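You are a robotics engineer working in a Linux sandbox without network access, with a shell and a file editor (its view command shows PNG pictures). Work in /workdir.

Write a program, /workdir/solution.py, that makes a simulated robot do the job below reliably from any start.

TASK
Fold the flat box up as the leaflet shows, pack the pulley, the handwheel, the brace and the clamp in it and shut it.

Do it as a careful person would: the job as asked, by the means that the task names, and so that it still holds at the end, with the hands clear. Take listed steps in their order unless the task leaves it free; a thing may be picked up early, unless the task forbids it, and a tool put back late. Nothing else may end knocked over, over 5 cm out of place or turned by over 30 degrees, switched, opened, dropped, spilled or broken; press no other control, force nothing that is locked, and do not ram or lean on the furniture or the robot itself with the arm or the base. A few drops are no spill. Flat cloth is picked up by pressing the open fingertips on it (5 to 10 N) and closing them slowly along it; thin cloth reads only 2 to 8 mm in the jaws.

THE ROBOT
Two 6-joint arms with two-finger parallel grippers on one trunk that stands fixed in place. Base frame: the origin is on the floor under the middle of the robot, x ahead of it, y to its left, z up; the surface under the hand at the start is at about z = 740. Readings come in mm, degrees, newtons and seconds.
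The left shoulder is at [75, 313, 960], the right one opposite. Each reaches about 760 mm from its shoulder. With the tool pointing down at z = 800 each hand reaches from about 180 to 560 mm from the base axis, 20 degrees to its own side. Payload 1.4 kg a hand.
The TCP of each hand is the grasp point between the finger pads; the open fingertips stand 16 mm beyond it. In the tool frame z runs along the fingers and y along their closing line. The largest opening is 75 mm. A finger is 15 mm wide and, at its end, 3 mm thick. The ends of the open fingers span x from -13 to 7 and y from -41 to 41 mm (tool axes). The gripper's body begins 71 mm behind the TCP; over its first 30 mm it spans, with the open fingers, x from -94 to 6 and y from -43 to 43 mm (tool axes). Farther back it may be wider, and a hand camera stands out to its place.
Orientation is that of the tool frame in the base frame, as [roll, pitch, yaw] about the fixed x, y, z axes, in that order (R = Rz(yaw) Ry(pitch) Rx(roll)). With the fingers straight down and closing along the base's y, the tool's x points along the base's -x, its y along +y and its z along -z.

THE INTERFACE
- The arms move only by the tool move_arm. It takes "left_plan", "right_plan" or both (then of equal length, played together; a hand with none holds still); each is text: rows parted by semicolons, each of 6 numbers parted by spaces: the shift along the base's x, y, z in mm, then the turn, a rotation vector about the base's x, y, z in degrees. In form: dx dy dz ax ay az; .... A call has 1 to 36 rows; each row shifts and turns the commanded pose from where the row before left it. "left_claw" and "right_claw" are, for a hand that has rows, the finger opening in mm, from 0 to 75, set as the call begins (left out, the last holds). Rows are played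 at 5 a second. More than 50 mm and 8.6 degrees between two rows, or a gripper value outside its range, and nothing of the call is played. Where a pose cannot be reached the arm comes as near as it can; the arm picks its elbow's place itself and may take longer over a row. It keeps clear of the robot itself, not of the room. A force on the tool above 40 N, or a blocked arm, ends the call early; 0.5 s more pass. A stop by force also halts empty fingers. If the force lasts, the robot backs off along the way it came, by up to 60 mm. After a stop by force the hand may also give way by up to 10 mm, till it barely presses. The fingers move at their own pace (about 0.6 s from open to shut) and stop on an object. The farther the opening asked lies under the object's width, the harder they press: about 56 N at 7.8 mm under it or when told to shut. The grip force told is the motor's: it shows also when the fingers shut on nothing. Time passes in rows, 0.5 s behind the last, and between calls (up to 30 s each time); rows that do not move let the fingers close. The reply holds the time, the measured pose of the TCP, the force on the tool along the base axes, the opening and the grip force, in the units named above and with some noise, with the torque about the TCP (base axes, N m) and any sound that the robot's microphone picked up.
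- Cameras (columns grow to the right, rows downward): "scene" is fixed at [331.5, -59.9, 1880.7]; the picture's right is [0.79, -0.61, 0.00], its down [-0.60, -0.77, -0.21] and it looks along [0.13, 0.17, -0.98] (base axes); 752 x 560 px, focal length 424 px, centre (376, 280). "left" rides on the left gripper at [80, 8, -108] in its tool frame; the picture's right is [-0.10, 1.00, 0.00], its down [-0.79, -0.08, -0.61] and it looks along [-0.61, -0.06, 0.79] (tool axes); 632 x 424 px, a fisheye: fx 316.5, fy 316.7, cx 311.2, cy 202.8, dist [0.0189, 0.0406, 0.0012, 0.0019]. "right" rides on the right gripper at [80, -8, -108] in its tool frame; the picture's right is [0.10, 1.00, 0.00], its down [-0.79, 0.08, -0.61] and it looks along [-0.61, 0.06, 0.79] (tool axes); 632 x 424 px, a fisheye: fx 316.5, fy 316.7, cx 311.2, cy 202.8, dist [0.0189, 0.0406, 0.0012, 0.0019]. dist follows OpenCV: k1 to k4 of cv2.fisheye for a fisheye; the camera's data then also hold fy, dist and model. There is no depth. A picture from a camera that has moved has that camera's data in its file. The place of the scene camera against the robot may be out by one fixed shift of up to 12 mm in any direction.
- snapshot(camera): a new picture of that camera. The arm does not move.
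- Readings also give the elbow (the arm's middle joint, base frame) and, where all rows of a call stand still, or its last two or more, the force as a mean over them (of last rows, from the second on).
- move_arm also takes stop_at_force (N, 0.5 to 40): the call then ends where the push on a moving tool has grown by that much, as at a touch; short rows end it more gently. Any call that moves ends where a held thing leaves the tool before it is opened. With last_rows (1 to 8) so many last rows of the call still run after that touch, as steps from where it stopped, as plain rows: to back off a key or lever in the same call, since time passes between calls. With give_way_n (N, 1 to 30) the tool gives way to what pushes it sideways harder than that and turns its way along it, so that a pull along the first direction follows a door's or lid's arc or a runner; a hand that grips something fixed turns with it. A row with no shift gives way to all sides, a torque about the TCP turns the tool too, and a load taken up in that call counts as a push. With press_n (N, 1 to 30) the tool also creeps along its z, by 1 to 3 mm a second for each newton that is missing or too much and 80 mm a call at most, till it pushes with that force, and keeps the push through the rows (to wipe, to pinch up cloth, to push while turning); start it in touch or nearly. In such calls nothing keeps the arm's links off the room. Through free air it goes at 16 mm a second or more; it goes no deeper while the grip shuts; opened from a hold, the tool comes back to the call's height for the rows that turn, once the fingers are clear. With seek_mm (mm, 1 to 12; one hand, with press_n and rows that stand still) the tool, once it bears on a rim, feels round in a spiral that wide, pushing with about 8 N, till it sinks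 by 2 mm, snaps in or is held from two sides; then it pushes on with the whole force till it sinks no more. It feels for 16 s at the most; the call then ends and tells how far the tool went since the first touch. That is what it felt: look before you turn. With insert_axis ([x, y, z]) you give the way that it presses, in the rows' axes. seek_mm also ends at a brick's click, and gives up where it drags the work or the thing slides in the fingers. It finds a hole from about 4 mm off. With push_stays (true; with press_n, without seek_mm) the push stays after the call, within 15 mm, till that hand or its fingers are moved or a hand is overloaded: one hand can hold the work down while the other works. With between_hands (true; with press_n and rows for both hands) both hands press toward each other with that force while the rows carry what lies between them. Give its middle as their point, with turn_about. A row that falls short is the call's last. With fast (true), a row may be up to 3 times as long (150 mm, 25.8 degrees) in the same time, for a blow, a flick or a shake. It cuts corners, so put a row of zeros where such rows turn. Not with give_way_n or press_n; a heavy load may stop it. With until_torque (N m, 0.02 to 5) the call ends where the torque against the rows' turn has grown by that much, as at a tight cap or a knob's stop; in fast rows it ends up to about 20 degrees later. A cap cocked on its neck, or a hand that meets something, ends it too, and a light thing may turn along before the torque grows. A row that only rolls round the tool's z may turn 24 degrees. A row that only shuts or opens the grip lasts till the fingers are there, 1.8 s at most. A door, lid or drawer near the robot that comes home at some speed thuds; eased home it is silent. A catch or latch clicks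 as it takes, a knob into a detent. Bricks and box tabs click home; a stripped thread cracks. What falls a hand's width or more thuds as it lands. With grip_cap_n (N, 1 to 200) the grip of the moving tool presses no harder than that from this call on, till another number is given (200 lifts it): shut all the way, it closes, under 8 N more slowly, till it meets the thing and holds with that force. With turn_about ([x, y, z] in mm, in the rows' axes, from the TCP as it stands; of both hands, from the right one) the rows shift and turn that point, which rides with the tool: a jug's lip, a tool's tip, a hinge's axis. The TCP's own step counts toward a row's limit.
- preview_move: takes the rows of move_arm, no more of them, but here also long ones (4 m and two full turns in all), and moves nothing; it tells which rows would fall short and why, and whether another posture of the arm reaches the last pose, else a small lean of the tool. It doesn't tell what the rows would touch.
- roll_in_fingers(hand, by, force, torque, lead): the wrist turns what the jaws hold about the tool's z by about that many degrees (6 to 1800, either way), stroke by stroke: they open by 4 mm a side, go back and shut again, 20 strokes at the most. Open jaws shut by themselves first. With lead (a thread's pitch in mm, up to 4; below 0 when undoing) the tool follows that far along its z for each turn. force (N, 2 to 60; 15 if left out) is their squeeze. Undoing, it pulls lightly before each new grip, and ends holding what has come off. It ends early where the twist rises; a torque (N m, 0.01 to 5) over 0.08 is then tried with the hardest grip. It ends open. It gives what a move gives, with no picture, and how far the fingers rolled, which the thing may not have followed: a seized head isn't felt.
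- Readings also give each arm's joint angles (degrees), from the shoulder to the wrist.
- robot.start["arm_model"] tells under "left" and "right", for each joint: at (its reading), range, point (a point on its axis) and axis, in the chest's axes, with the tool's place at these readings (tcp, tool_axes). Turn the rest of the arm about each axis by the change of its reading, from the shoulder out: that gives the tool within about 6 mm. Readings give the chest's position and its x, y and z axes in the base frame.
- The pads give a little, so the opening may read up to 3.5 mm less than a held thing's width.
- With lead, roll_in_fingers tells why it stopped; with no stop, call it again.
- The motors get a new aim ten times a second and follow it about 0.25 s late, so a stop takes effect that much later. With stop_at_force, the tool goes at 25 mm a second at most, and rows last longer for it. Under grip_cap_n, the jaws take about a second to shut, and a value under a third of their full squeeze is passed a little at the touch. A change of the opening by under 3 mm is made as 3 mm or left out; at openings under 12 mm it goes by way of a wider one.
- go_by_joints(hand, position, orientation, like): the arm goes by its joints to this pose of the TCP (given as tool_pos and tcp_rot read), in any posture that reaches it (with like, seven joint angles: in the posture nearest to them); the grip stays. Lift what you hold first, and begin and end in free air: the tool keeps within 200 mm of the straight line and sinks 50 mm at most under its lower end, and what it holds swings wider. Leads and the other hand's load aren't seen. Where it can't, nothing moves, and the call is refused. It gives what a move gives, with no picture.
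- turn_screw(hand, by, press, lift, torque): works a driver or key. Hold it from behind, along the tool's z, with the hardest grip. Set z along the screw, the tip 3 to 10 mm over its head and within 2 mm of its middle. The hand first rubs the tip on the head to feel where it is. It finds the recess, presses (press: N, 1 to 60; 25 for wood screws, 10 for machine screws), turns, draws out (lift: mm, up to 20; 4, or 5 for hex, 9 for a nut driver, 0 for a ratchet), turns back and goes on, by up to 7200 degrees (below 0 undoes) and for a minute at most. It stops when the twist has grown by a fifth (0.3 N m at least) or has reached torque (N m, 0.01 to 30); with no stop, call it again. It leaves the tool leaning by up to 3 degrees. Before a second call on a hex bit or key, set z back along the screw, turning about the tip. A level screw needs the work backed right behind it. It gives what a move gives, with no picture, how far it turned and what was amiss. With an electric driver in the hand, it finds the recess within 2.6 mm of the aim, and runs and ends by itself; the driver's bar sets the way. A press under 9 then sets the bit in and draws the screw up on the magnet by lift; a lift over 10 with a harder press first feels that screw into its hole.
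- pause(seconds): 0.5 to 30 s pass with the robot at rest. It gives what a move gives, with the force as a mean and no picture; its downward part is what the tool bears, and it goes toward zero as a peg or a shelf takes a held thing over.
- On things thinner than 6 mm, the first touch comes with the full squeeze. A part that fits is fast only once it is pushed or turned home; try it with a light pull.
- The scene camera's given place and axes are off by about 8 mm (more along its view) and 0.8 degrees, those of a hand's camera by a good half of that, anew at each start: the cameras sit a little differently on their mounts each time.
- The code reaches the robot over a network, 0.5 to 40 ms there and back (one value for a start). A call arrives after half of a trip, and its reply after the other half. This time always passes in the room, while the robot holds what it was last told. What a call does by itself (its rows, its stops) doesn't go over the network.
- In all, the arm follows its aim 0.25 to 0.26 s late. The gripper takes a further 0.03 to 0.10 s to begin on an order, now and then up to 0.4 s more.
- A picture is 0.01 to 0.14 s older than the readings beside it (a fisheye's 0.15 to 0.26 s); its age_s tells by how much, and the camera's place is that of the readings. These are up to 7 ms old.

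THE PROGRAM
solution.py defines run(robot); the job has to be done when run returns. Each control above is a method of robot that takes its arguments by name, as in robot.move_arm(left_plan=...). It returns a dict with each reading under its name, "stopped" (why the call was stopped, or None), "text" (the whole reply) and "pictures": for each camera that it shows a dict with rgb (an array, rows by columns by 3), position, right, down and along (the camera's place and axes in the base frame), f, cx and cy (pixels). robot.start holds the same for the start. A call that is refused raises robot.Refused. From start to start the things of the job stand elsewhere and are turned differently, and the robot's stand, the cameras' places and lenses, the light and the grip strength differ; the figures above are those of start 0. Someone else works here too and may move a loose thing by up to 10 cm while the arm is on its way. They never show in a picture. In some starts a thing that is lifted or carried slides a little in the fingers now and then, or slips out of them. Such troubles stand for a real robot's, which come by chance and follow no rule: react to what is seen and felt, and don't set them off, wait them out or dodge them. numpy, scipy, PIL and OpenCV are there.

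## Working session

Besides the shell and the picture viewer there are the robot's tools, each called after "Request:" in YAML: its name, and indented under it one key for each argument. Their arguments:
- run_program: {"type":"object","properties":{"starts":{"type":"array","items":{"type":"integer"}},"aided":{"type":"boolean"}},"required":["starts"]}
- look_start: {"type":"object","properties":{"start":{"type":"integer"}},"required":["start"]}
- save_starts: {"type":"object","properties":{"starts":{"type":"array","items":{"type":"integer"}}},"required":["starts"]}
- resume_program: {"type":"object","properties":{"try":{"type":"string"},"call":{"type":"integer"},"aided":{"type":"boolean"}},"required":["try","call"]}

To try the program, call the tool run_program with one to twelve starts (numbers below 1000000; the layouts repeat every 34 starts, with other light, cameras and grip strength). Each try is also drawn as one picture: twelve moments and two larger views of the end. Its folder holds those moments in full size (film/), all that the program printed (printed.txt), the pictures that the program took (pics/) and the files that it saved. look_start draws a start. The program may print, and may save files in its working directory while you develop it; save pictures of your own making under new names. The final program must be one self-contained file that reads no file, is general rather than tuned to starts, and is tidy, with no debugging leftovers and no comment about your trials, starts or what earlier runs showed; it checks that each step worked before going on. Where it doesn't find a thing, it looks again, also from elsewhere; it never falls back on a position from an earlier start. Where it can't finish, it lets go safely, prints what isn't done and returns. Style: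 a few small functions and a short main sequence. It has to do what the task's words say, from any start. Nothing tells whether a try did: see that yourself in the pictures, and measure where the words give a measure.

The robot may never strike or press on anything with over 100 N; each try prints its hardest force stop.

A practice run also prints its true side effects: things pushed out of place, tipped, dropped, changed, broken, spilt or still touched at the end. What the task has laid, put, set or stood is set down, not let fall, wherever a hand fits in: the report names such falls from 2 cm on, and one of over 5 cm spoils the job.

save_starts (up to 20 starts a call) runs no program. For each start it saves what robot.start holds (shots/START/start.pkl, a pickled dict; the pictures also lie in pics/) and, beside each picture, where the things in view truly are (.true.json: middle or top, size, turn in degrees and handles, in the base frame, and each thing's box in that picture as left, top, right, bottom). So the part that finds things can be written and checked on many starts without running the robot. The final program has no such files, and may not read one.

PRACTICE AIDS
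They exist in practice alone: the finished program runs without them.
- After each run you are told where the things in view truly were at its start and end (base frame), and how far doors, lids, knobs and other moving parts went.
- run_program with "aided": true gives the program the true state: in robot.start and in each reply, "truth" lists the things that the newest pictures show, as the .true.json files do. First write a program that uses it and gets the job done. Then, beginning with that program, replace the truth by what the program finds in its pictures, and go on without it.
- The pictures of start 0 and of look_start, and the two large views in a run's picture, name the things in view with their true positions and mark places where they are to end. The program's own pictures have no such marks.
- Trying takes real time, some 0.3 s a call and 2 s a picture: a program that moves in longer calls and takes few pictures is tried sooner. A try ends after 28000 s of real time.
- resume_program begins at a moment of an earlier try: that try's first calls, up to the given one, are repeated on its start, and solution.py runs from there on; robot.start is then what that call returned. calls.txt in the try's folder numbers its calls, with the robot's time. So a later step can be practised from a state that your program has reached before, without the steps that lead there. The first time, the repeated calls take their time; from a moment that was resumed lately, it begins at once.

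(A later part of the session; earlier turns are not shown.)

```bash
cd /workdir && sed -n 850,1300p solution.py
```

```text
def map_room(job, pics):
    """Adds what these pictures show to the map of how far each place is from the nearest thing."""
    clutter = clutter_in(job.belief, pics, job.parts)
    room = cv2.distanceTransform(1 - clutter, cv2.DIST_L2, 5) - cv2.distanceTransform(clutter, cv2.DIST_L2, 5)
    job.room = np.minimum(job.room, 4 * room)


def survey(job):
    """Finds the box, the parts, the table's edge and whatever is in the way."""
    find_box(job)
    close_ups = calibrate(job, 'right', MIDDLE[:2])
    job.home('right')
    overviews = [job.belief.picture('scene', job.robot.start['pictures']['scene']), job.picture('scene')]
    job.belief.fit(overviews[0])
    job.edge, job.parts = front_edge(job.belief, overviews), find_parts(job)
    map_room(job, overviews + close_ups)


def calibrate_left(job):
    job.home('right')
    calibrate(job, 'left', (0, -80))


def footprint(job, extra=()):
    """Points of the box that lie low, and extra ones, in the box frame."""
    points = (job.box.rims()[0][::3] - job.box.centre) @ job.box.R
    return np.array([*points[points[:, 2] < 25, :2], *extra])


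def placed(poses, points):
    """Where points of the box lie, as x + iy, for poses (x, y, yaw) of it."""
    return poses[..., :1] + 1j * poses[..., 1:2] + np.exp(1j * np.radians(poses[..., 2:])) * (points @ [1, 1j])


def room_at(job, spots):
    return map_coordinates(job.room, [spots.real / 4, (spots.imag + 800) / 4], order=1, mode='nearest')


def crowding(job, poses, points, gap=22):
    """For poses of the box, how much nearer than a gap these points of it come to what else is there."""
    return (np.maximum(gap - room_at(job, placed(poses, points)), 0) ** 2).sum(-1)


class Place(NamedTuple):
    """Where the box is wanted, so that both arms reach what they work on."""
    x: float
    y: float
    yaw: float
    inset: float  # how far inside the table's edge it has to be
    extra: tuple = ()  # more points of the box frame that need room
    give: tuple = (0, 1, 0)  # how x, y and yaw go together where it has to keep clear of something


def free_pose(job, place):
    """The free pose that is nearest to a wanted place."""
    aside = np.arange(-240, 121, 4)
    poses = place[:3] + np.outer(aside, place.give)
    poses[:, 0] = np.maximum(poses[:, 0], job.edge + place.inset)
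    return poses[(5 * crowding(job, poses, footprint(job, place.extra)) + aside ** 2 / 4).argmin()]


def pivot_for(turn):
    """The point to turn the blank about; for a small turn it is nearer to the left arm."""
    return MIDDLE if abs(turn) > 55 else -45 * Y


def overhang(job, poses):
    """How much the blank's middle, at these poses, is too near to the table's edge or the robot."""
    return max(max(job.edge + 50, 275) - placed(poses, MIDDLE[None, :2]).real.min(), 0)


def room_to_turn(job, goal):
    """The shift that gives the blank room to turn on its way to a goal."""
    here, points = job.belief.x[PLACE], footprint(job)
    turn = wrap(goal[2] - here[2])
    turns = np.array([[*((rot(Z, here[2]) - rot(Z, here[2] + angle)) @ pivot_for(turn))[:2], angle]
                      for angle in np.linspace(0, turn, 12)])
    least_x = max(job.edge + 40, 260) + min(1.1 * abs(turn), 58)

    def cost(shift):
        poses = here + [*shift, 0] + turns
        x, y = job.box(*pivot_for(turn))[:2] + shift
        unfit = max(np.hypot(x - 60, y - 300) - 665, np.hypot(x - 60, y + 300) - 510, 0)
        rest = np.array([*(goal - poses[-1])[:2], 0])
        way = np.r_[np.linspace(here, poses[0], 5)[1:-1], poses, np.linspace(poses[-1], poses[-1] + rest, 4)[1:]]
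        return (2 * crowding(job, way, points, 40).mean() + 2 * unfit ** 2 + 5 * max(least_x - x, 0) ** 2
                + 100 * overhang(job, poses) ** 2 + np.abs(shift).sum() + 200 * any(shift) + np.abs(rest).sum() / 2)
    return min(product(range(-240, 121, 20), range(-200, 241, 40)), key=cost)


def stroke(job, ways, claws, looking='right'):
    """Presses card or cloth down with the fingertips and draws it along a way, with one hand or both."""
    for (hand, way), claw in zip(ways.items(), claws):
        (job.approach if hand == looking else job.hover)(hand, way[0].by(35 * Z), claw)
    poses = {}
    for hand, way in ways.items():
        job.move(hand, [way[0].by(5 * Z)])
        steps = np.diff([touch.point for touch in way], axis=0)
        pulls = PULL * steps / np.maximum(np.linalg.norm(steps, axis=1, keepdims=True), 1e-6)
        touches = [way[0]] * 5 + [touch.pushing(*pull) for touch, pull in zip(way, [pulls[0], *pulls])] + [way[-1]]
        poses[hand] = [job.command(hand, touch.by(5 * Z)) for touch in touches]
    job.play(poses, 8, 8, 0, press_n=PRESS, insert_axis=[0, 0, -1])
    job.aim.update({hand: job.reading(hand) for hand in ways})
    job.play({hand: [(job.aim[hand][0] + 60 * Z, job.aim[hand][1])] for hand in ways}, 12, 8, 0)


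def leaning(job, hand, way, leans=(10, 0, 20, -12, 30, -24, 43)):
    """The touches along a way of the box frame, leaning as much as a hand has to for reaching them."""
    def touches(lean):
        return [Touch(spot, rot(Z, job.heading(hand, spot[:2])) @ rot(Y, -lean) @ DOWN) for spot in way]
    return touches(*job.choose(hand, product(leans), touches, 10))


def spin(job, turn):
    """Turns the blank, with the fingertips of the hands on either side of the point that it turns about."""
    def way(hand):
        return [pivot_for(turn) + 3 * Z + 122 * SIDE[hand] * rot(Z, angle) @ X for angle in arc]
    half = np.sign(turn) * min(0.55 * abs(turn) + 3.5, 33)  # the fingertips slip and give a little
    arc = np.linspace(-half, half, 6) + 88 - job.box.yaw
    job.home('right')
    stroke(job, {hand: leaning(job, hand, way(hand)) for hand in SIDE}, (0, 0))
    job.home('left')
    find_box(job)


def drag(job, shift):
    """Shifts the blank, with both fingertips of the right hand on its floor."""
    shift = np.array([*shift, 0.0])
    shift = job.box.R.T @ (shift + overhang(job, job.belief.x[PLACE] + shift) * X)

    def way(spot, lean, angle, flip):
        touch = Plane(spot, (rot(Z, 90 + angle) @ shift)[:2] / np.linalg.norm(shift), flip, lean)(0, 3, 0)
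        return [touch.by(k * shift) for k in (0, 0.5, 1)]
    spots = (0, 35), (-55, 35), (55, 35), (0, -40), (0, 180)
    options = product(spots, (0, 15, -15, 28, -28), (0, 30, -30, 60, -60), (1, -1))
    best = job.choose('right', options, lambda *option: [t.by(z * Z) for t in way(*option) for z in (0, 110)], 12)
    stroke(job, {'right': way(*best)}, [66])
    job.belief.x[PLACE] += job.box.R @ shift
    job.belief.loosen(PLACE, np.array([8, 8, 4]) * (1 + np.linalg.norm(shift) / 150))
    job.hover('right', job.view('right', (0, 40), range(0, 360, 45)))
    job.look('right')


def strayed_cloth(job, pic, around):
    """The places around a point, beside the blank, where a picture shows cloth that lay elsewhere before."""
    places = np.argwhere(coloured_cells(job.belief, pic) * (job.room > 35)) * 4.0 - [0, 800]
    blank = cv2.convexHull(job.box.rims()[0][:, :2].astype(np.float32))
    return np.array([place for place in places[np.linalg.norm(places - around, axis=1) < 120]
                     if cv2.pointPolygonTest(blank, tuple(place), True) < -8])


def brush(job, start, shift):
    """Shifts cloth with the right fingertips, while the left ones hold the blank down, to which it may cling."""
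    way = [job.spot(start + k * shift) + 3 * Z for k in (0, 0.5, 1)]
    spots = [spot for spot in np.array(list(product((-55, 55), (-115, 35, 240), [3])))
             if np.linalg.norm(spot - way[0]) > 220]
    hold = min(spots, key=lambda spot: np.linalg.norm(spot - job.spot((60, 300))))
    ways = {'left': leaning(job, 'left', [hold] * 3, (33, 43, 20, 0)), 'right': leaning(job, 'right', way)}
    job.home('right')
    stroke(job, ways, (70, 34), None)
    job.home('right')
    job.home('left')
    job.belief.loosen(PLACE, [10, 10, 3])


def brush_back(job, place, way):
    """Brushes a cloth back along a way, if it has come off its place on the table along with the blank."""
    heading = np.degrees(np.arctan2(way[1], way[0])) - job.box.yaw
    for rounds_left in (3, 2, 1, 0):
        job.hover('right', job.view('right', job.spot(place - 110 * way)[:2], heading + np.array([0, 30, -30])), 75)
        pic = job.look('right')
        strayed = strayed_cloth(job, pic, place - 70 * way)
        if len(strayed) < 25 or not rounds_left:
            return map_room(job, [pic])
        start = strayed[strayed @ way < np.percentile(strayed @ way, 3) + 30].mean(0)
        brush(job, start, way * room_at(job, np.array([start @ [1, 1j]])))


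def pull_clear(job):
    """Draws the blank straight away from anything that touches it."""
    def cost(shift):
        way = np.linspace(here, here + shift, 8)
        return crowding(job, way, points, 50).mean() + 200 * overhang(job, here + shift - 15 * X)
    for _ in range(2):
        here, points = job.belief.x[PLACE], footprint(job)
        spots = placed(here, points)
        touched = spots[room_at(job, spots) < 6]
        if not len(touched):
            return
        shift = min((rot(Z, angle) @ X * 120 for angle in range(0, 360, 10)), key=cost)[:2]
        drag(job, shift)
        brush_back(job, np.array([touched.real.mean(), touched.imag.mean()]), -shift / 120)


def slide(job, goal):
    """Slides the flat blank on the table to a pose."""
    job.home('left')
    for _ in range(16):
        miss = goal - job.belief.x[PLACE]
        if abs(wrap(miss[2])) > 6:
            shift = room_to_turn(job, goal)
            if any(shift):
                drag(job, shift)
            else:
                spin(job, wrap(miss[2]))
        elif abs(miss[0]) > 12 or abs(miss[1]) > 20:
            drag(job, miss[:2])
        else:
            return
    raise Failed('the blank does not slide into place')


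# ---------------------------------------------------------------- the side walls

WALL = 48.2  # from a side's hinge to its edge


def pin(job, x, y, force, width=75):
    """Presses the card down with both left fingertips, as near to a spot as they reach; gives the touch."""
    def pressed(nearer, heading):
        R = rot(Z, heading) @ rot(X, 43) @ upright(90)
        return [Touch((x, y - nearer, 3.5), R, (0, -force / 7, -force)), Touch((x, y - nearer, 45) - 20 * R[:, 2], R)]
    touch, above = pressed(*job.choose('left', product(range(0, 121, 20), (0, 12, 24)), pressed))
    job.approach('left', above, width)
    job.move('left', [touch.pushing(0, 0, 0), touch])
    need(job.push('left')[2] < -0.4 * force, 'the hand does not hold the card down')
    return touch


def unpin(job, touch):
    job.move('left', [touch.pushing(0, 0, 0), Touch(touch.point - 40 * touch.R[:, 2] + 50 * Z, touch.R)], step=15)
    job.home('left')


def bite(job, at, steepest):
    """Prises the edge of a flat panel up with one finger while the other holds the card down; tells whether it did."""
    def pinned(pitch, width):
        return at(inner, level, pitch, -width / 2, (-7, -18))

    def let_go():
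        job.move('right', [at(inner, 3, 0, -33, (0, -6)), at(inner, 3, 0, -37.5), at(inner + 2, 22, -4, -37.5)],
                 75, step=8)
    gap, pitch = 3.5, -4
    for _ in range(4):
        outer, inner = WALL + gap, WALL + gap - 75
        job.move('right', [at(outer, 15, pitch, 37.5), at(outer, 4, pitch, 37.5), at(outer, 0, pitch, 37.5, (0, -2))]
                 + [at(inner, 5.5, pitch, -37.5, (0, -force), 15.5) for force in (9, 16)], step=6)
        before = at.tip(job, 'right', 37.5)[0]
        level = 5.5 - np.clip((23 + job.push('right')[2]) / 4, -4, 2.5)
        job.move('right', [at(inner, level, pitch, -width / 2, (-1, -16), width / 2 - 26)
                           for width in np.linspace(75, 68, 9)], 55, cap=10)
        if job.grip('right') > 4:
            break
        stuck = before - at.tip(job, 'right', job.width('right') / 2)[0] < 8
        pitch, gap = (pitch + 1.2, gap - 1) if stuck else (pitch - 1, gap + 2)
        let_go()
    else:
        return False
    inner, held = at.tip(job, 'right', -job.width('right') / 2)[0] + 1, 0
    for goal, squeeze in ((4, 7), (10, 10), (14, 6), (20, 9))[:4 if steepest > 14 else 3]:
        width = job.width('right')
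        job.move('right', [pinned(pitch + (goal - pitch) * k, width - k) for k in (0.25, 0.5, 0.75, 1)],
                 width - squeeze, cap=15)
        pitch, level = goal, level - np.clip((21 + job.push('right')[2]) / 5, -2, 2)
        held += job.grip('right') > 3
    let_go()
    return held >= 3


def prise(job, at, steepest):
    """Bites at a flat panel till its edge stays off the table; tells whether it may do so."""
    good = 0
    for _ in range(4):
        good += bite(job, at, steepest)
        if good == 2:
            break
    return good > 0


def on_panel(at, angle, outward, push):
    """The touch of the outer finger on the back of a panel that stands at this angle."""
    c, s = np.cos(np.radians(angle)), np.sin(np.radians(angle))
    pitch = np.interp(angle, [45, 90, 120], [-outward, -min(outward, 5), 0])
    force = push * np.interp(angle, [120, 170], [-1, -0.2]), push * np.interp(angle, [105, 170], [0, -1])
    if angle < 90:
        deep = min(np.interp(angle, [45, 90], [11, 0.31 * WALL]), WALL * s - 1)
        return at(WALL * c + 1.5 + deep * np.tan(np.radians(pitch)), 1.5 + WALL * s - deep, pitch, 30, force)
    return at(0.69 * WALL * c + 1.5 * s, 1.5 + 0.69 * WALL * s - 1.5 * c, pitch, 30, force)


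def felt_angle(job, at):
    """The angle of the panel that the outer finger pushes."""
    x, z = at.tip(job, 'right', job.width('right') / 2)
    if x > 0:
        return np.degrees(np.arccos(min((x - 1.5) / WALL, 1)))
    return np.degrees(np.arctan2(z - 1.5, x) - 3 / np.hypot(x, z))


def push_over(job, at, outward, angle, top=138):
    """Pushes a panel whose edge is off the table up and over to the top angle; gives the angle that it will keep."""
    push = 8
    job.move('right', [at(WALL + 10, 20, -outward, 30), on_panel(at, angle, outward, 0).by(7 * at.way + 3 * Z)],
             60, step=8)
    at.origin[2] += np.clip(-(job.push('right')[2] + 1) / 3, 0, 4)  # the finger may be on the table already
    beside = on_panel(at, angle, outward, 0)
    job.move('right', [beside.by(5 * at.way), beside, on_panel(at, angle, outward, push)], step=5)
    for _ in range(12):
        goal = min(angle + 28, top)
        angles = np.linspace(angle, goal, 4)[1:]
        job.move('right', [on_panel(at, a, outward, push) for a in angles], step=4, turn=4, hold=1)
        angle = felt_angle(job, at)
        if angle > top - 4 or job.grip('right') < 0.5:
            break
        push = np.clip(push + np.clip((goal - angle) / 9, -4, 2), 4.5, 14)
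    held = job.grip('right') > 0.5
    if held:
        job.wait(10)
    back = [on_panel(at, a, outward, 0) for a in np.linspace(angle, 0.5 * angle, 5)]
    job.move('right', back + [back[-1].by(60 * Z)], step=12)
    return 0.64 * (angle - 10) if held else 12


def measure_fold(job, name, hinge, way):
    """Looks at a panel from inside the box, which shows steep angles, and if it is low from above its hinge."""
    along = np.degrees(np.arctan2(way[1], way[0])) + np.array([90, -90])
    job.belief.loosen(PLACE, [3, 3, 2])
    for inside, claw in ((115, 0), (10, 75)):
        job.hover('right', job.view('right', hinge - inside * way, along), claw)
        job.look('right', any_of(name, range(0, 125, 5)))
        if job.box.fold[name] > 65:
            return


def fold_side(job, name):
    """Folds a flat side so far over that it springs back to nearly upright."""
    way = np.array(PANELS[name][2])
    hinge = 96.5 * way + [0, 45]

    def reach(outward, steepest, lean, flip):
        at = Plane(hinge, way, flip, lean)
        return [at(WALL - 71, 3, steepest, -30, (-7, -18)), at(WALL, 25, -outward, 30, (-8, 0)), at(-25, 15, 0, 30)]
    options = product((12, 8, 4, 0), (20, 14), -way[0] * np.array([18, 10, 0, -10]), (1, -1))
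    outward, steepest, lean, flip = job.choose('right', options, reach, 4)
    at = Plane(hinge, way, flip, lean)
    for _ in range(4):
        angle = job.box.fold[name]
        if angle >= 76:
            return
        job.home('right')
        held = pin(job, -38 * way[0], -60, 22)
        job.approach('right', at(WALL + 10, 25 + angle / 2, -8, 37.5), 75)
        at.origin[2] += job.feel('right', at(WALL - 66, 4.2, 5, -37.5))
        job.move('right', [at(WALL + 10, 18, -4, 37.5)])
        if angle > 28 or prise(job, at, steepest):
            job.belief.expect({name: push_over(job, at, outward, max(angle, 12))}, 8)
        unpin(job, held)
        measure_fold(job, name, hinge, way)
    need(job.box.fold[name] >= 70, f'the {name} does not stay up')


# ---------------------------------------------------------------- ears and the double front wall

FRONT = Plane((0, 0), (0, 1), -1, 0)  # the left hand's plane, its camera toward the robot


def bend(job, name, at, top, rest, early=0):
    """Takes a panel by its faces and swings it to the top angle, from which it springs back to the rest angle.

    at(angle, back) is the right hand's touch on the panel, drawn back by so much.
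    """
    if job.box.fold[name] > 20:
        with suppress(Failed):
            job.look('right', any_of(name, range(0, 100, 5)))
    angle = max(job.box.fold[name], 0)
    job.belief.expect({name: rest / 2}, 15)  # the best guess if it gets away
    job.move('right', [at(angle, 52), at(angle)], step=14)
    job.move('right', [at(max(angle, early))], 0, hold=3)
    need(1 < job.width('right') < 5, f'the {name} is not in the fingers')
    swung = job.move('right', [at(a) for a in np.linspace(max(angle, early), top, 17)[1:]], hold=1)
    need(swung and 1 < job.width('right') < 5, f'the {name} has not followed the fingers')
    job.wait(10)
    job.move('right', [at(a) for a in np.linspace(top, rest, 8)[1:]])
    job.move('right', [at(rest), at(rest), at(rest, 56)], 30, step=15)
    job.belief.expect({name: rest - 2}, 4)
    job.belief.loosen(PLACE, [3, 3, 1])


def fold_ear(job, name):
    """Swings an ear inward about its upright hinge while the left hand holds the blank down."""
    side, point, (_, half), _ = PANELS[name]
    end = np.sign(point[0])

    def swing(lean, early, stand, heading):
        T = rot(-end * Y, max(job.box.fold[side], stand) - 88)

        def at(angle, back=0):
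            grasp = [0.1 * end * back, 0, 29 + back] + 42 * half * rot(Z, end * half * angle) @ Y
            return Touch([96.5 * end, 81 * half, 1.5] + T @ grasp,
                         T @ rot(Z, end * half * max(angle, early)) @ rot(end * X, lean) @ upright(heading))
        return at

    def reach(*option):
        at = swing(*option)
        return [at(0, 52), at(85, 56), *map(at, range(0, 153, 19))]
    away = -10 if name == 'near front ear' else 0  # the lean that takes the gripper past the left hand
    options = sorted(product((0, -10, 10, -20, 20), (0, 15, 30), (80, 90), (90, -90)),
                     key=lambda o: abs(o[0] - away) / 20 + o[1] / 30 + o[2] / 15)
    option = job.choose('right', options, reach, 4)
    job.home('right')
    held = pin(job, *((-65 * end, -170) if half < 0 else (0, -100)), 12, 42)
    at, early = swing(*option), option[1]
    job.approach('right', at(job.box.fold[name], 52), 60)
    bend(job, name, at, *((154, 94) if half > 0 else (146, 85)), early)
    unpin(job, held)
    job.belief.loosen(ANGLES[FOLDS.index(side)], 2)


# the planes in which each hand may take a wall by its faces: the near side wall, and the double front wall
HOLDS = {'right': [((96.5, 50), (1, 0), 1, lean) for lean in (-30, -20, -10, 0)],
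         'left': [((x, -80.7), (0, -1), 1, lean) for lean, x in product((0, -12, -24, -32, -39), (0, 25, 50))]}


def wall_touches(*plane):
    """The touches by which a hand comes down to a wall, holds it, and leaves it."""
    return [Plane(*plane)(x, z, 0) for x, z in ((10, 80), (10, 18), (0, 18), (6, 80))]


def hold_wall(job, hand, plane=None):
    """Takes a wall by its faces; gives the touch."""
    above, beside, touch, _ = wall_touches(*plane or job.choose(hand, HOLDS[hand], wall_touches))
    job.approach(hand, above, 56)
    job.move(hand, [beside, touch], step=14)
    job.move(hand, [touch], 0, hold=3)
    thinnest, thickest = (1, 5) if hand == 'right' else (6, 14)
    need(thinnest < job.width(hand) < thickest, 'the wall is not in the fingers')
    return touch


def let_wall_go(job, hand, touch):
    job.move(hand, [touch])
    job.move(hand, [touch, touch, touch.by(62 * Z)], 40, step=14)


def route(job, goal):
    """Poses from where the box is to a goal, bowed so as to pass what else is there."""
    here, points = job.belief.x[PLACE], footprint(job)
    line = np.linspace(here, here + np.r_[(goal - here)[:2], wrap(goal[2] - here[2])], 11)
    swell = np.sin(np.linspace(0, np.pi, 11))[:, None]
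    bows = np.array(list(product(range(-48, 49, 8), range(-48, 49, 8), [0])))
```

```bash
cd /workdir && sed -n 1300,1840p solution.py
```

```text
    bows = np.array(list(product(range(-48, 49, 8), range(-48, 49, 8), [0])))
    cost = crowding(job, line + swell * bows[:, None], points).mean(1) + np.linalg.norm(bows, axis=1)
    return line + swell * bows[cost.argmin()]


def carry(job, hand, goal):
    """Lifts the box a little by a wall and sets it down at a pose, or as near to it as one hold allows."""
    def touches(count, plane):
        return [job.riding(touch, pose) for touch in wall_touches(*plane) for pose in poses[:count:2]]
    job.home(OTHER[hand])
    poses = route(job, goal)
    count, plane = job.choose(hand, product((11, 7, 5), HOLDS[hand]), touches, 3)
    touch, way = hold_wall(job, hand, plane), route(job, goal)[:count]
    job.move(hand, [job.riding(touch.by(15 * Z), pose) for pose in way], step=12, turn=4, hold=1)
    job.belief.x[PLACE] = way[-1]
    let_wall_go(job, hand, touch)
    job.belief.loosen(PLACE, [5, 5, 3])
    job.look(hand)


def sweep_up(job, hand, wall, raised, under, top):
    """Slips shut fingers under a flat panel while the other hand raises the box, and sweeps the panel up to an angle.

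    under(angle, out) is the fingers' touch under the panel, so far out toward its edge.
    """
    holder, outside = OTHER[hand], under(0, 45)
    job.approach(hand, outside.by(60 * Z), 0)
    job.move(hand, [outside.by(20 * Z)], step=14, other=[raised])
    job.move(hand, [outside, under(0)], step=12)
    job.move(hand, [under(4), under(8)], other=[wall, wall.pushing(0, 0, -14)])
    job.move(hand, [under(angle) for angle in np.linspace(8, top, 13)[1:]], step=14, hold=1)
    job.wait(10)
    job.move(hand, [*(under(k * top) for k in (0.85, 0.7, 0.55, 0.4)), under(0.3 * top, 35)], step=14)
    let_wall_go(job, holder, wall)
    job.home(holder)
    job.belief.loosen(PLACE, [4, 4, 1.5])


def raise_front(job):
    """Sweeps the front panel upright, so that it stays half way up."""
    def under(angle, out=0):
        c, s = np.cos(np.radians(angle)), np.sin(np.radians(angle))
        y, z = -84 - (80 + out) * c, max((80 + out) * s - 3 * c, 0) + 8 * c * c
        return FRONT(y, z, 55 - angle / 15, 0, (2 * s, 2 * s * c))
    if job.box.fold['front'] < 35:
        wall = hold_wall(job, 'right')
        sweep_up(job, 'left', wall, wall.by(42 * Z), under, 95)
        job.hover('left', job.view('left', (0, -90), (0, 180, 30, 150)))
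        job.belief.loosen(ANGLES[[FOLDS.index('rim'), FOLDS.index('inner')]], 3)
        job.look('left', any_of('front', range(0, 61, 5)))
        job.home('left')
    need(job.box.fold['front'] > 35, 'the front wall does not stay up')


def on_inner(at, wall, angle, along, pitch, width, push, inward=0):
    """The inner finger's touch on the inner wall, along from the front wall's top, at these angles of both."""
    wall, angle = np.radians([wall, angle])
    normal = np.array([np.sin(angle), np.cos(angle)])
    y, z = -84 - 48.5 * np.cos(wall) - along * np.cos(angle), 3 + 48.5 * np.sin(wall) + along * np.sin(angle)
    return at(*([y, z] - 3 * normal), pitch, width / 2, push * normal + [inward, 0])


ROLL = [[(65, 70, 36, 48, 30, 1)],
        [(70, 75, 36, 46, 46, 1)] * 2,
        [(72, 77, 36, 45, 62, 1)] * 2,
        [(90, 95, 42, 45, 62, 4), (90, 120, 41, 42, 62, 6), (88, 145, 39, 38, 62, 6)],
        [(82, 160, 38, 34, 62, 6), (78, 177, 37, 28, 52, 6)],
        [(78, 200, 36, 18, 42, 7, 2)],
        [(80, 225, 35, 10, 33, 7, 5)]]


def seat_tabs(job, at, heard):
    """Squeezes the inner wall to the outer one, and strokes it down with ever less squeeze till its tabs click."""
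    job.move('left', [at(-52, 10, 0, 18)], 36, step=8)
    job.move('left', [at(-60, 10, 0, 13), at(-66, 12, -4, 10), at(-76, 17, -8, 5)], 0, step=8, hold=3)
    if 6 < job.width('left') < 14:
        job.move('left', [at(-76, 22, 0, 5)], 0, cap=14, hold=3)
        for squeeze, z in ((14, 18), (10, 15), (7, 12), (4, 9)):
            if job.clicks == heard:
                job.move('left', [at(-76, z, 0, 5, (0, -squeeze))], 0, cap=squeeze, step=2, hold=3)
    job.move('left', [at(-61, 12, 0, 20)], 40, hold=3)


def press_rim(job):
    """Presses on the top of the double wall with the back of a finger."""
    touch = FRONT(-38, 36, 48)
    job.hover('left', touch.by(45 * Z), 0, 80)
    job.move('left', [touch, touch.pushing(0, 0, -20)], step=8, hold=2)
    job.move('left', [touch, touch.by(45 * Z)])


def roll_front(job):
    """Rolls the inner wall over the ears and down into the box, and presses it till its tabs click."""
    wall, angle, heard = hold_wall(job, 'right'), job.box.fold['front'], job.clicks
    at = job.plane('left', lambda at: [at(-76, 17, -8, 5), at(-52, 10, 0, 18), at(-61, 80, 0, 20)])
    first = on_inner(at, angle, angle, 36, 50, 30, 0)
    job.approach('left', first.by([0, -45, 5]), 30)
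    job.move('left', [first.by([0, -30, -6]), first])
    for stage in ROLL:
        job.move('left', [on_inner(at, *place) for place in stage], stage[-1][4], step=8)
    job.move('left', [at(-66, 21, 3, 11, (2, -4))], 22, step=8)
    for _ in range(6):
        seat_tabs(job, at, heard)
        job.move('left', [at(-61, 80, 0, 20)], step=20)
        press_rim(job)
        if job.clicks > heard:
            break
        job.move('left', [at(-61, 80, 0, 20), at(-61, 12, 0, 20)], 40, step=14)
    let_wall_go(job, 'right', wall)
    job.home('right')
    need(job.clicks > heard, 'the tabs of the front wall have not clicked')
    job.belief.locked = {name: 89.5 for name in FOLDS if re.search('front|rim|inner|side', name)}
    job.belief.expect(job.belief.locked, 1.5)
    job.hover('left', job.view('left', (0, -60), (0, 180, 30, 150)))
    job.belief.loosen(PLACE, [4, 4, 1.5])
    job.look('left')


# ---------------------------------------------------------------- back wall and lid

def lid_point(back, lid, along):
    """y and z of the point of the lid that lies along from its hinge, with back wall and lid at these angles."""
    a, b = np.radians([back, back + lid])
    return np.array([84 + 48 * np.cos(a) + along * np.cos(b), 1.5 + 48 * np.sin(a) + along * np.sin(b)])


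def look_at_lid(job):
    """Looks at back wall and lid from the side; gives how far the lid is from lying shut."""
    job.belief.loosen(PLACE, [3, 3, 1])
    job.hover('right', job.view('right', (30, 110), (180, 210, 150, 240), 240), 75)
    at_rest = chain(product(range(0, 66, 6), range(-2, 71, 6)), product([88], range(72, 96, 4)))
    job.look('right', [{'back': back, 'lid': lid} for back, lid in at_rest])
    return 180 - job.box.fold['back'] - job.box.fold['lid']


def raise_lid(job):
    """Sweeps the lid up with the back wall, so far that both stay well off the table."""
    def sweep(at):
        def under(angle, out=0):
            y, z = lid_point(min(0.84 * angle, 90), max(0.16 * angle, angle - 90), 173 + out)
            return at(y, z + max(7 - angle, 0), -52)
        return under
    if job.box.fold['back'] < 30:
        at = job.plane('right', lambda at: [sweep(at)(0, 45).by(60 * Z), *map(sweep(at), range(0, 121, 20))])
        job.home('right')
        wall, tip = hold_wall(job, 'left'), rot(X, 10)
        sweep_up(job, 'right', wall, Touch(wall.point + [0, -3, 2], tip @ wall.R), sweep(at), 120)
        job.belief.expect({'back': 42, 'lid': 10}, 6)
        look_at_lid(job)
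    need(job.box.fold['back'] > 30, 'the back wall does not stay up')


def astride(job, name, folds, point, way, camera):
    """The touch with a panel between the fingers at these folds; point and tool axes are given on the flat blank."""
    origin, R = Box([0, 0, 0, *{**job.box.fold, **folds}.values()]).frames[name]
    return Touch(origin + R @ point - TABLE * Z, R @ np.c_[camera, np.cross(way, camera), way])


def bend_on_lid(job, name, swing, options, top, rest):
    """Bends a panel of the raised lid, in the best of some ways, while the left hand holds the box."""
    def reach(*option):
        at = swing(*option)
        return [at(0, 52), at(rest, 35), *map(at, np.linspace(0, top, 6))]
    job.home('right')
    wall = hold_wall(job, 'left')
    look_at_lid(job)
    at = swing(*job.choose('right', options, reach))
    job.hover('right', at(job.box.fold[name], 52), 60)
    bend(job, name, at, top, rest)
    let_wall_go(job, 'left', wall)


def fold_wing(job, name):
    """Swings a wing inward, taken from the lid's upper end; the lid is raised meanwhile as the arm needs it."""
    end = np.sign(PANELS[name][1][0])

    def swing(tilt, rise):
        def at(angle, back=0):
            folds = {name: angle, 'back': job.box.fold['back'] + 5 + rise * min(angle / 93, 1)}
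            return astride(job, name, folds, [119.5 * end, 253 + back, 0], -R @ Y, -end * R @ X)
        R = rot(Z, -end * tilt)
        return at
    bend_on_lid(job, name, swing, product((10, 20, 0) if end > 0 else (30, 20, 45, 10), (0, 15, 35)), 155, 93)


def fold_flap(job):
    """Bends the flap part way in, and lowers the lid a little for the last of it."""
    def swing(tilt, flip):
        def at(angle, back=0):
            folds = {'flap': angle, 'back': job.box.fold['back'] - max(angle - 58, 0) / 2.5}
            return astride(job, 'flap', folds, [0, 304 + back, 0], -R @ Y, flip * R @ X)
        R = rot(Z, tilt)
        return at
    bend_on_lid(job, 'flap', swing, product((0, 15, -15, 30, -30), (1, -1)), 100, 58)
    job.home('right')


def behind_lid(at, back, lid, along, pitch=50, force=(0, 0)):
    """The touch of the upper of the open fingers on the lid's outside."""
    slope = np.radians(back + lid)
    y, z = lid_point(back, lid, along) + 4 * np.array([np.sin(slope), -np.cos(slope)])
    return at(y, z - 1, -pitch, -37.5, force)


def bracing(at, push, back=90, pitch=37):
    """The touch with the lower finger high on the back wall, where the upper one keeps the lid two thirds down."""
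    c, s = np.cos(np.radians(back)), np.sin(np.radians(back))
    return at(84 + 38.5 * c + 3 * s, 1.5 + 38.5 * s - 3 * c, -pitch, 37.5, (-push, -1))


def on_corner(at, lid, flap, push=0):
    """The touch of the half open left fingers astride the lid's front edge, one tip on the lid and one on the flap."""
    c, s = np.cos(np.radians(90 + lid + flap)), np.sin(np.radians(90 + lid + flap))
    y, z = lid_point(90, lid, 158) + [25 * c + 1.5 * s, 25 * s - 1.5 * c]
    pitch = np.degrees(np.arcsin(25 / 32 * np.sin(np.radians(flap)))) + lid - 90
    return at(y, z, max(pitch, 8), -16, (push, -1))


def on_lid(at, lid, pitch, push, width=46):
    """The touch of the farther of the left fingers on the lid."""
    y, z = lid_point(90, lid, 131)
    return at(y, z + 1, pitch, width / 2, (0, -push))


def lower_lid(job):
    """Pushes the back wall up and the lid well down while the left hand stops the box; gives the right's plane."""
    back, lid = job.box.fold['back'], job.box.fold['lid']
    stages = [(back, lid, 135, 50), (50, 5, 120, 50), (60, 10, 105, 50), (75, 12, 90, 50), (85, 15, 80, 50),
              (90, 22, 75, 50), (90, 35, 72, 46), (90, 48, 69, 41)]

    def way(at):
        if lid > 35:  # with its crease set, the lid is pushed last, or its wings catch on the ears
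            return [bracing(at, *stage)
                    for stage in ((0, back, 72), (2, 65, 72), (4, 78, 70), (5, 90, 60), (3, 90, 48), (0,))]
        pushes = [behind_lid(at, max(a, back), max(b, lid), along, pitch) for a, b, along, pitch in stages]
        return pushes + [bracing(at, 0)]
    at = job.plane('right', lambda at: [way(at)[0].by([0, 60, 10]), *way(at)[::2]])
    stop = FRONT(-86, 36, 50)
    job.approach('left', stop.by([0, -45, 40]), 0)
    job.move('left', [stop.by(-12 * Y), stop])
    job.hover('right', way(at)[0].by([0, 70, 0]), 75)
    job.move('right', way(at), step=8, hold=1)
    job.move('left', [stop.by(-50 * Y)])
    job.belief.expect({'back': 88, 'lid': 58, 'near back ear': 90, 'far back ear': 90}, 4)
    job.belief.loosen(PLACE, [2, 5, 1.5])
    job.belief.loosen(ANGLES[FOLDS.index('flap')], 5)
    return at


def tuck_in(job):
    """Lowers the lid, bends its flap inward with a left finger, tucks it in and presses the lid home."""
    brace = partial(bracing, lower_lid(job))
    job.hover('left', FRONT(-135, 135, 35), 32)
    job.look('left')
    job.move('right', [brace(1)], hold=1)
    at = job.plane('left', lambda at: [on_corner(at, 70, 120, 7), on_lid(at, 81, -5, 2), on_lid(at, 91, -8, 6)])
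    corners = [on_corner(at, lid, job.box.fold['flap']) for lid in np.linspace(job.box.fold['lid'] - 9, 70, 4)]
    job.belief.expect({'back': 48, 'lid': 48, 'flap': 68}, 12)  # the best guess if it gets away
    job.move('left', [corners[0].by([0, -35, 10]), *corners], step=8, hold=1)
    for flap, push in ((78, 2), (100, 5), (120, 7)):
        job.move('left', [on_corner(at, 70, flap, push)], step=5, hold=1, other=[brace(push)])
    job.move('left', [on_corner(at, 75, 115, 7), on_corner(at, 79.5, 108, 5)], step=4, hold=1,
             other=[brace(6), brace(3)])
    need(job.push('left')[2] > -12, 'the flap does not go in')
    job.move('left', [on_lid(at, 80, 25, 2, 38), on_lid(at, 80.5, 12, 2, 38)], 38, step=6, other=[brace(1)])
    job.move('left', [on_lid(at, 81, -5, 2)], 46, step=6, hold=1)
    job.move('left', [on_lid(at, 91, -8, 6)], step=4, hold=1)
    job.wait(10)
    job.move('right', [brace(0).by(shift) for shift in ([0, 8, 5], [0, 50, 70])], step=12)
    job.move('left', [on_lid(at, 88, -8, 0), on_lid(at, 88, 0, 0).by([0, -30, 60])], step=8)
    job.belief.expect({'back': 88, 'lid': 92, 'flap': 88, 'near wing': 90, 'far wing': 90}, 3)


def press_lid(job):
    """Presses on the front of a lid that is tucked in, and feels whether it goes home."""
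    touch = FRONT(-55, 51, 30)
    job.home('right')
    job.hover('left', touch.by(50 * Z), 0)
    job.move('left', [touch, touch.pushing(0, 0, -8)], step=6, hold=8)
    height = job.tip('left')[2]
    job.move('left', [touch, touch.by(50 * Z)])
    need(height < 53, 'the lid does not go home')


def shut(job):
    """Shuts the lid, and sees that it stays shut."""
    for rounds_left in (2, 1, 0):
        job.home('left')
        gape = look_at_lid(job)
        if gape < 1.5 or not rounds_left:
            break
        (press_lid if gape < 12 else tuck_in)(job)
    need(gape < 5, 'the lid does not stay shut')


# ---------------------------------------------------------------- packing

# a part seen from above, as a test on points x + iy around its middle
SHAPES = {
    'pulley': lambda z: abs(z) < 21,
    'handwheel': lambda z: abs(z) < 19.5 + 2.5 * np.cos(6 * np.angle(z)),
    'brace': lambda z: (np.maximum(abs(z.real), abs(z.imag)) < 20) & (z.real + z.imag < 7),
    'clamp': lambda z: (abs(z) < 13) | (abs(z.real) < 23) & (abs(z.imag) < 3.5),
    'on edge': lambda z: (abs(z.real) < 21) & (abs(z.imag) < 10),
}
# where a part may be taken: the point between the fingers, their closing direction, its tolerance, the width
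GRIPS = {
    'pulley': [((0, 0, 0), angle, 7, 42) for angle in range(0, 180, 15)],
    'handwheel': [((0, 0, 0), angle, 12, 40) for angle in (30, 90, 150)],
    'brace': [((0, -15, 0), 0, 10, 40), ((-15, 0, 0), 90, 10, 40)],
    'clamp': [((0, 0, 0), 90, 30, 26), ((0, 0, 0), 0, 4, 46)],
    'on edge': [((0, 0, 0), 90, 20, 18)],
}
BEDS = {'pulley': (-42, 29), 'handwheel': (42, 29), 'brace': (44, -25), 'clamp': (-42, -25)}
FINGER = np.array([(0, 1, 0), (7, 2, 0), (-13, 2, 0), (7, 9, -42), (-47, 9, -42)])  # its outer side, from its tip


class Sighting(NamedTuple):
    score: float
    shape: str
    middle: tuple
    turn: float


def sighting(job, part):
    """What the left hand's camera shows of a part near where it was last seen."""
    pic, near, grid = job.picture('left'), job.parts[part], np.arange(-80, 81.0)
    z, colour = grid[:, None] + 1j * grid, coloured_like(pic, part)
    layers = [np.dstack([near[0] + z.real, near[1] + z.imag, np.full(z.shape, TABLE + h)]) for h in (5, 21)]
    seen = np.minimum(*(pic.read(colour, job.belief.project(pic, layer)) for layer in layers))

    def match(name, turn):
        shape = SHAPES[name](z[50:-50, 50:-50] * np.exp(-1j * np.radians(turn))).astype(np.float32)
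        _, score, _, (j, i) = cv2.minMaxLoc(cv2.matchTemplate(seen, 2 * shape - 1, cv2.TM_CCORR))
        return Sighting(score / shape.sum() - 0.15 * (name != part), name, (near[0] + i - 50, near[1] + j - 50), turn)
    best = max(match(name, turn) for name in (part, 'on edge') for turn in range(0, 360, 3))
    if best.score < 0.3:
        return None
    job.parts[part] = best.middle
    return best


def look_near(job, part):
    spot = job.spot(job.parts[part])[:2]
    job.hover('left', job.view('left', spot, job.heading('left', spot) + np.array([0, -30, 30])), 75)
    return sighting(job, part)


def find_part(job, part):
    """Looks at a part where it was last seen, and if it is not there, wherever its colour shows."""
    last = job.parts[part]
    elsewhere = (spot for pic in lookouts(job, 'left')
                 for spot in sorted(spots_of(job.belief, pic, part), key=lambda spot: np.linalg.norm(spot - last))[:1])
    for spot in chain([last], elsewhere):
        job.parts[part] = spot
        seen = look_near(job, part)
        if seen:
            return seen
    job.parts[part] = last
    raise Failed(f'the {part} is not to be seen')


def outside_walls(points):
    """How far points of the box frame are outside its walls (below 0: inside)."""
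    beyond = np.abs(points[..., :2]) - [96.5, 81]
    return np.linalg.norm(np.maximum(beyond, 0), axis=-1) + np.minimum(beyond.max(-1), 0)


def hindrance(touch, width, others):
    """How much too near the open fingers at a touch come to other parts and to the box's walls."""
    fingers = touch.point + np.r_[FINGER, FINGER * [1, -1, 1]] @ touch.R.T
    fingers += np.repeat([1, -1], len(FINGER))[:, None] * touch.R[:, 1] * (width / 2 + 11)
    to_parts = np.linalg.norm(others[:, None, :2] - fingers[::len(FINGER), :2], axis=2)
    to_walls = outside_walls(fingers) * np.sign(outside_walls(touch.point))
    return np.maximum(34 - to_parts, 0).sum() + np.maximum(8 - to_walls, 0).max()


def plan_grip(job, part, seen):
    """The touches that take a part and set it level on its bed in the box, and its width between the fingers."""
    here, turn = job.spot(seen.middle), seen.turn - job.box.yaw
    others = np.array([job.spot(place) for name, place in job.parts.items() if name != part])

    def touches(point, angle, width, tilt, heading):
        lies, laid, R = rot(Z, turn), rot(Z, heading - angle), upright(angle) @ rot(Y, -tilt)
        return [Touch(here + lies @ point + (8 + tilt / 12) * Z, lies @ R),
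                Touch([*BEDS[part], 9 + tilt / 12] + laid @ point / 2, laid @ R)]
    options = []
    for (point, along, tolerance, width), off, flip in product(GRIPS[seen.shape], (0, 0.5, -0.5, 1, -1), (90, -90)):
        angle = along + off * tolerance + flip
        twist = abs(wrap(turn + angle - job.heading('left', here[:2])))
        for tilt in (0, 10, 20, 30, 40) if twist < 115 else ():
            hindered = hindrance(touches(point, angle, width, tilt, 90)[0], width, others)
            cost = 15 * abs(off) + twist / 5 + 100 / tolerance + 10 * hindered + 1.5 * tilt
            options += [(cost + heading / 2, (point, angle, width, tilt, heading)) for heading in (90, 110)]
    best = job.choose('left', [option for _, option in sorted(options)],
                      lambda *option: [touch.by(z * Z) for touch in touches(*option) for z in (0, 62)], 9)
    return *touches(*best), best[2]


def packed(job, part):
    """Whether a part was set down in the box, clear of wings and flap; if it can't be taken, inside will do."""
    inside = -outside_walls(job.spot(job.parts[part]))
    return part in job.laid and inside > 30 or job.mishaps > 2 and inside > 15


def take_part(job, part, seen):
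    """Grips a part that may be moved meanwhile; gives the touches at which it is taken and to be laid."""
    for _ in range(4):
        before = seen.middle
        job.hover('left', plan_grip(job, part, seen)[0].by(55 * Z), 75, 75)
        seen = sighting(job, part)
        need(seen, f'the {part} has gone')
        if np.hypot(*np.subtract(seen.middle, before)) < 8:
            break
    take, lay, width = plan_grip(job, part, seen)
    job.move('left', [take.by(55 * Z), take.by(20 * Z), take], width + 22, step=12, hold=1)
    job.move('left', [take], 0, hold=3)
    if abs(job.width('left') - width) > 8:
        job.move('left', [take, take, take.by(55 * Z)], 75)
        raise Failed(f'the {part} is not in the fingers')
    return take, lay


def set_down(job, touch):
    job.move('left', [touch.by(60 * Z), touch.by(15 * Z), touch], hold=1)
    job.move('left', [touch], job.width('left') + 12, hold=3)
    job.move('left', [touch.by(60 * Z)], step=15)


def bring_over(job, take, lay):
    """Carries a part to over its bed; if the hand can't get there or the box has gone, it puts the part back."""
    was = job.belief.x[PLACE]
    job.move('left', [take.by(55 * Z)], step=12)
    try:
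        job.approach('left', lay.by(60 * Z), None, 80)
    except Failed:
        job.hover('left', job.riding(take, was).by(60 * Z), height=80)
        set_down(job, job.riding(take, was))
        raise


def pack(job, part):
    """Takes a part from wherever it lies and sets it down in the box, unless it is seen to lie there."""
    for _ in range(3):
        seen = find_part(job, part)
        if packed(job, part):
            return
        take, lay = take_part(job, part, seen)
        job.laid.discard(part)
        bring_over(job, take, lay)
        need(job.width('left') > 10, f'the {part} has slipped out of the fingers')
        job.parts[part] = job.box(*BEDS[part], 0)[:2]
        set_down(job, lay)
        job.laid.add(part)
    raise Failed(f'the {part} does not get into the box')


def check_packing(job):
    for part in PARTS:
        pack(job, part)


# ---------------------------------------------------------------- the job

FIRST = Place(345, -200, 180, 60)  # for the far side wall
INSIDE = Place(410, -200, 180, 172)  # for the near side wall, farther from the robot
EARS = Place(365, -220, 180, 92, tuple((x, -235) for x in (-40, 0, 40, 90)))  # for the ears and the front
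LEFT = Place(360, -80, 180, 92, ((-40, 440), (40, 440)))  # for the rim, the lid and the packing
TURNED = Place(458, -80, 131, 110, give=(0.12, 1, 0.13))  # for the wings of the lid
STEPS = [(None, survey), (None, pull_clear), (FIRST, calibrate_left),
         (FIRST, fold_side, 'far side'), (INSIDE, fold_side, 'near side'),
         *((EARS, fold_ear, f'{end} {half} ear') for half in ('front', 'back') for end in ('far', 'near')),
         (EARS, raise_front), (LEFT, roll_front), (LEFT, raise_lid),
         (TURNED, fold_wing, 'far wing'), (TURNED, fold_wing, 'near wing'), (LEFT, fold_flap), (LEFT, press_rim),
         *((LEFT, pack, part) for part in PARTS), (LEFT, check_packing), (LEFT, shut)]


def bring(job, place):
    """Brings the box to a place unless it is there."""
    if place not in job.places:
        job.places[place] = free_pose(job, place)
    for _ in range(6):
        miss = job.places[place] - job.belief.x[PLACE]
        if abs(miss[0]) < 14 and abs(miss[1]) < 30 and abs(wrap(miss[2])) < 8:
            return
        if job.box.fold['near side'] > 65:
            carry(job, 'left' if job.belief.locked else 'right', job.places[place])
        else:
            slide(job, job.places[place])
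    raise Failed('the box does not get to its place')


def withdraw(job):
    """Lets go of what the hands hold or press, and takes them clear of the box."""
    for hand in ('right', 'left'):
        p, R = job.reading(hand)
        if p[2] < TABLE + 150 or job.width(hand) > 1 and job.grip(hand) > 3:
            grip = {hand + '_claw': min(job.width(hand) + 20, 75), 'grip_cap_n': 200}
            job.play({hand: [(p, R)] * 3 + [(p - 45 * R[:, 2] + 25 * Z, R)]}, 12, 8, 0, **grip)
    for hand in SIDE:
        with suppress(Failed):
            job.home(hand, 240)
    for hand in SIDE:
        job.home(hand, 240)


def attempt(job, place, step, *what):
    """Does a step; after a mishap it clears the hands, finds the box anew and tries again."""
    trouble = None
    for mishaps in range(5):
        job.mishaps = mishaps
        try:
            if trouble:
                withdraw(job)
                find_box(job)
                job.home('right')
            if place:
                bring(job, place)
            return step(job, *what)
        except (Failed, job.robot.Refused) as mishap:
            trouble = mishap
            print(f'{title(step, *what)}: {trouble}')
    raise Failed(trouble)


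def title(step, *what):
    return ' '.join([step.__name__.replace('_', ' '), *what])


def run(robot):
    job, todo = Job(robot), list(STEPS)
    try:
        while todo:
            attempt(job, *todo[0])
            todo.pop(0)
    except Failed:
        print('Not done:', ', '.join(title(*step[1:]) for step in todo))
    try:
        withdraw(job)
    except (Failed, robot.Refused) as trouble:
        print('The hands are not clear:', trouble)
```

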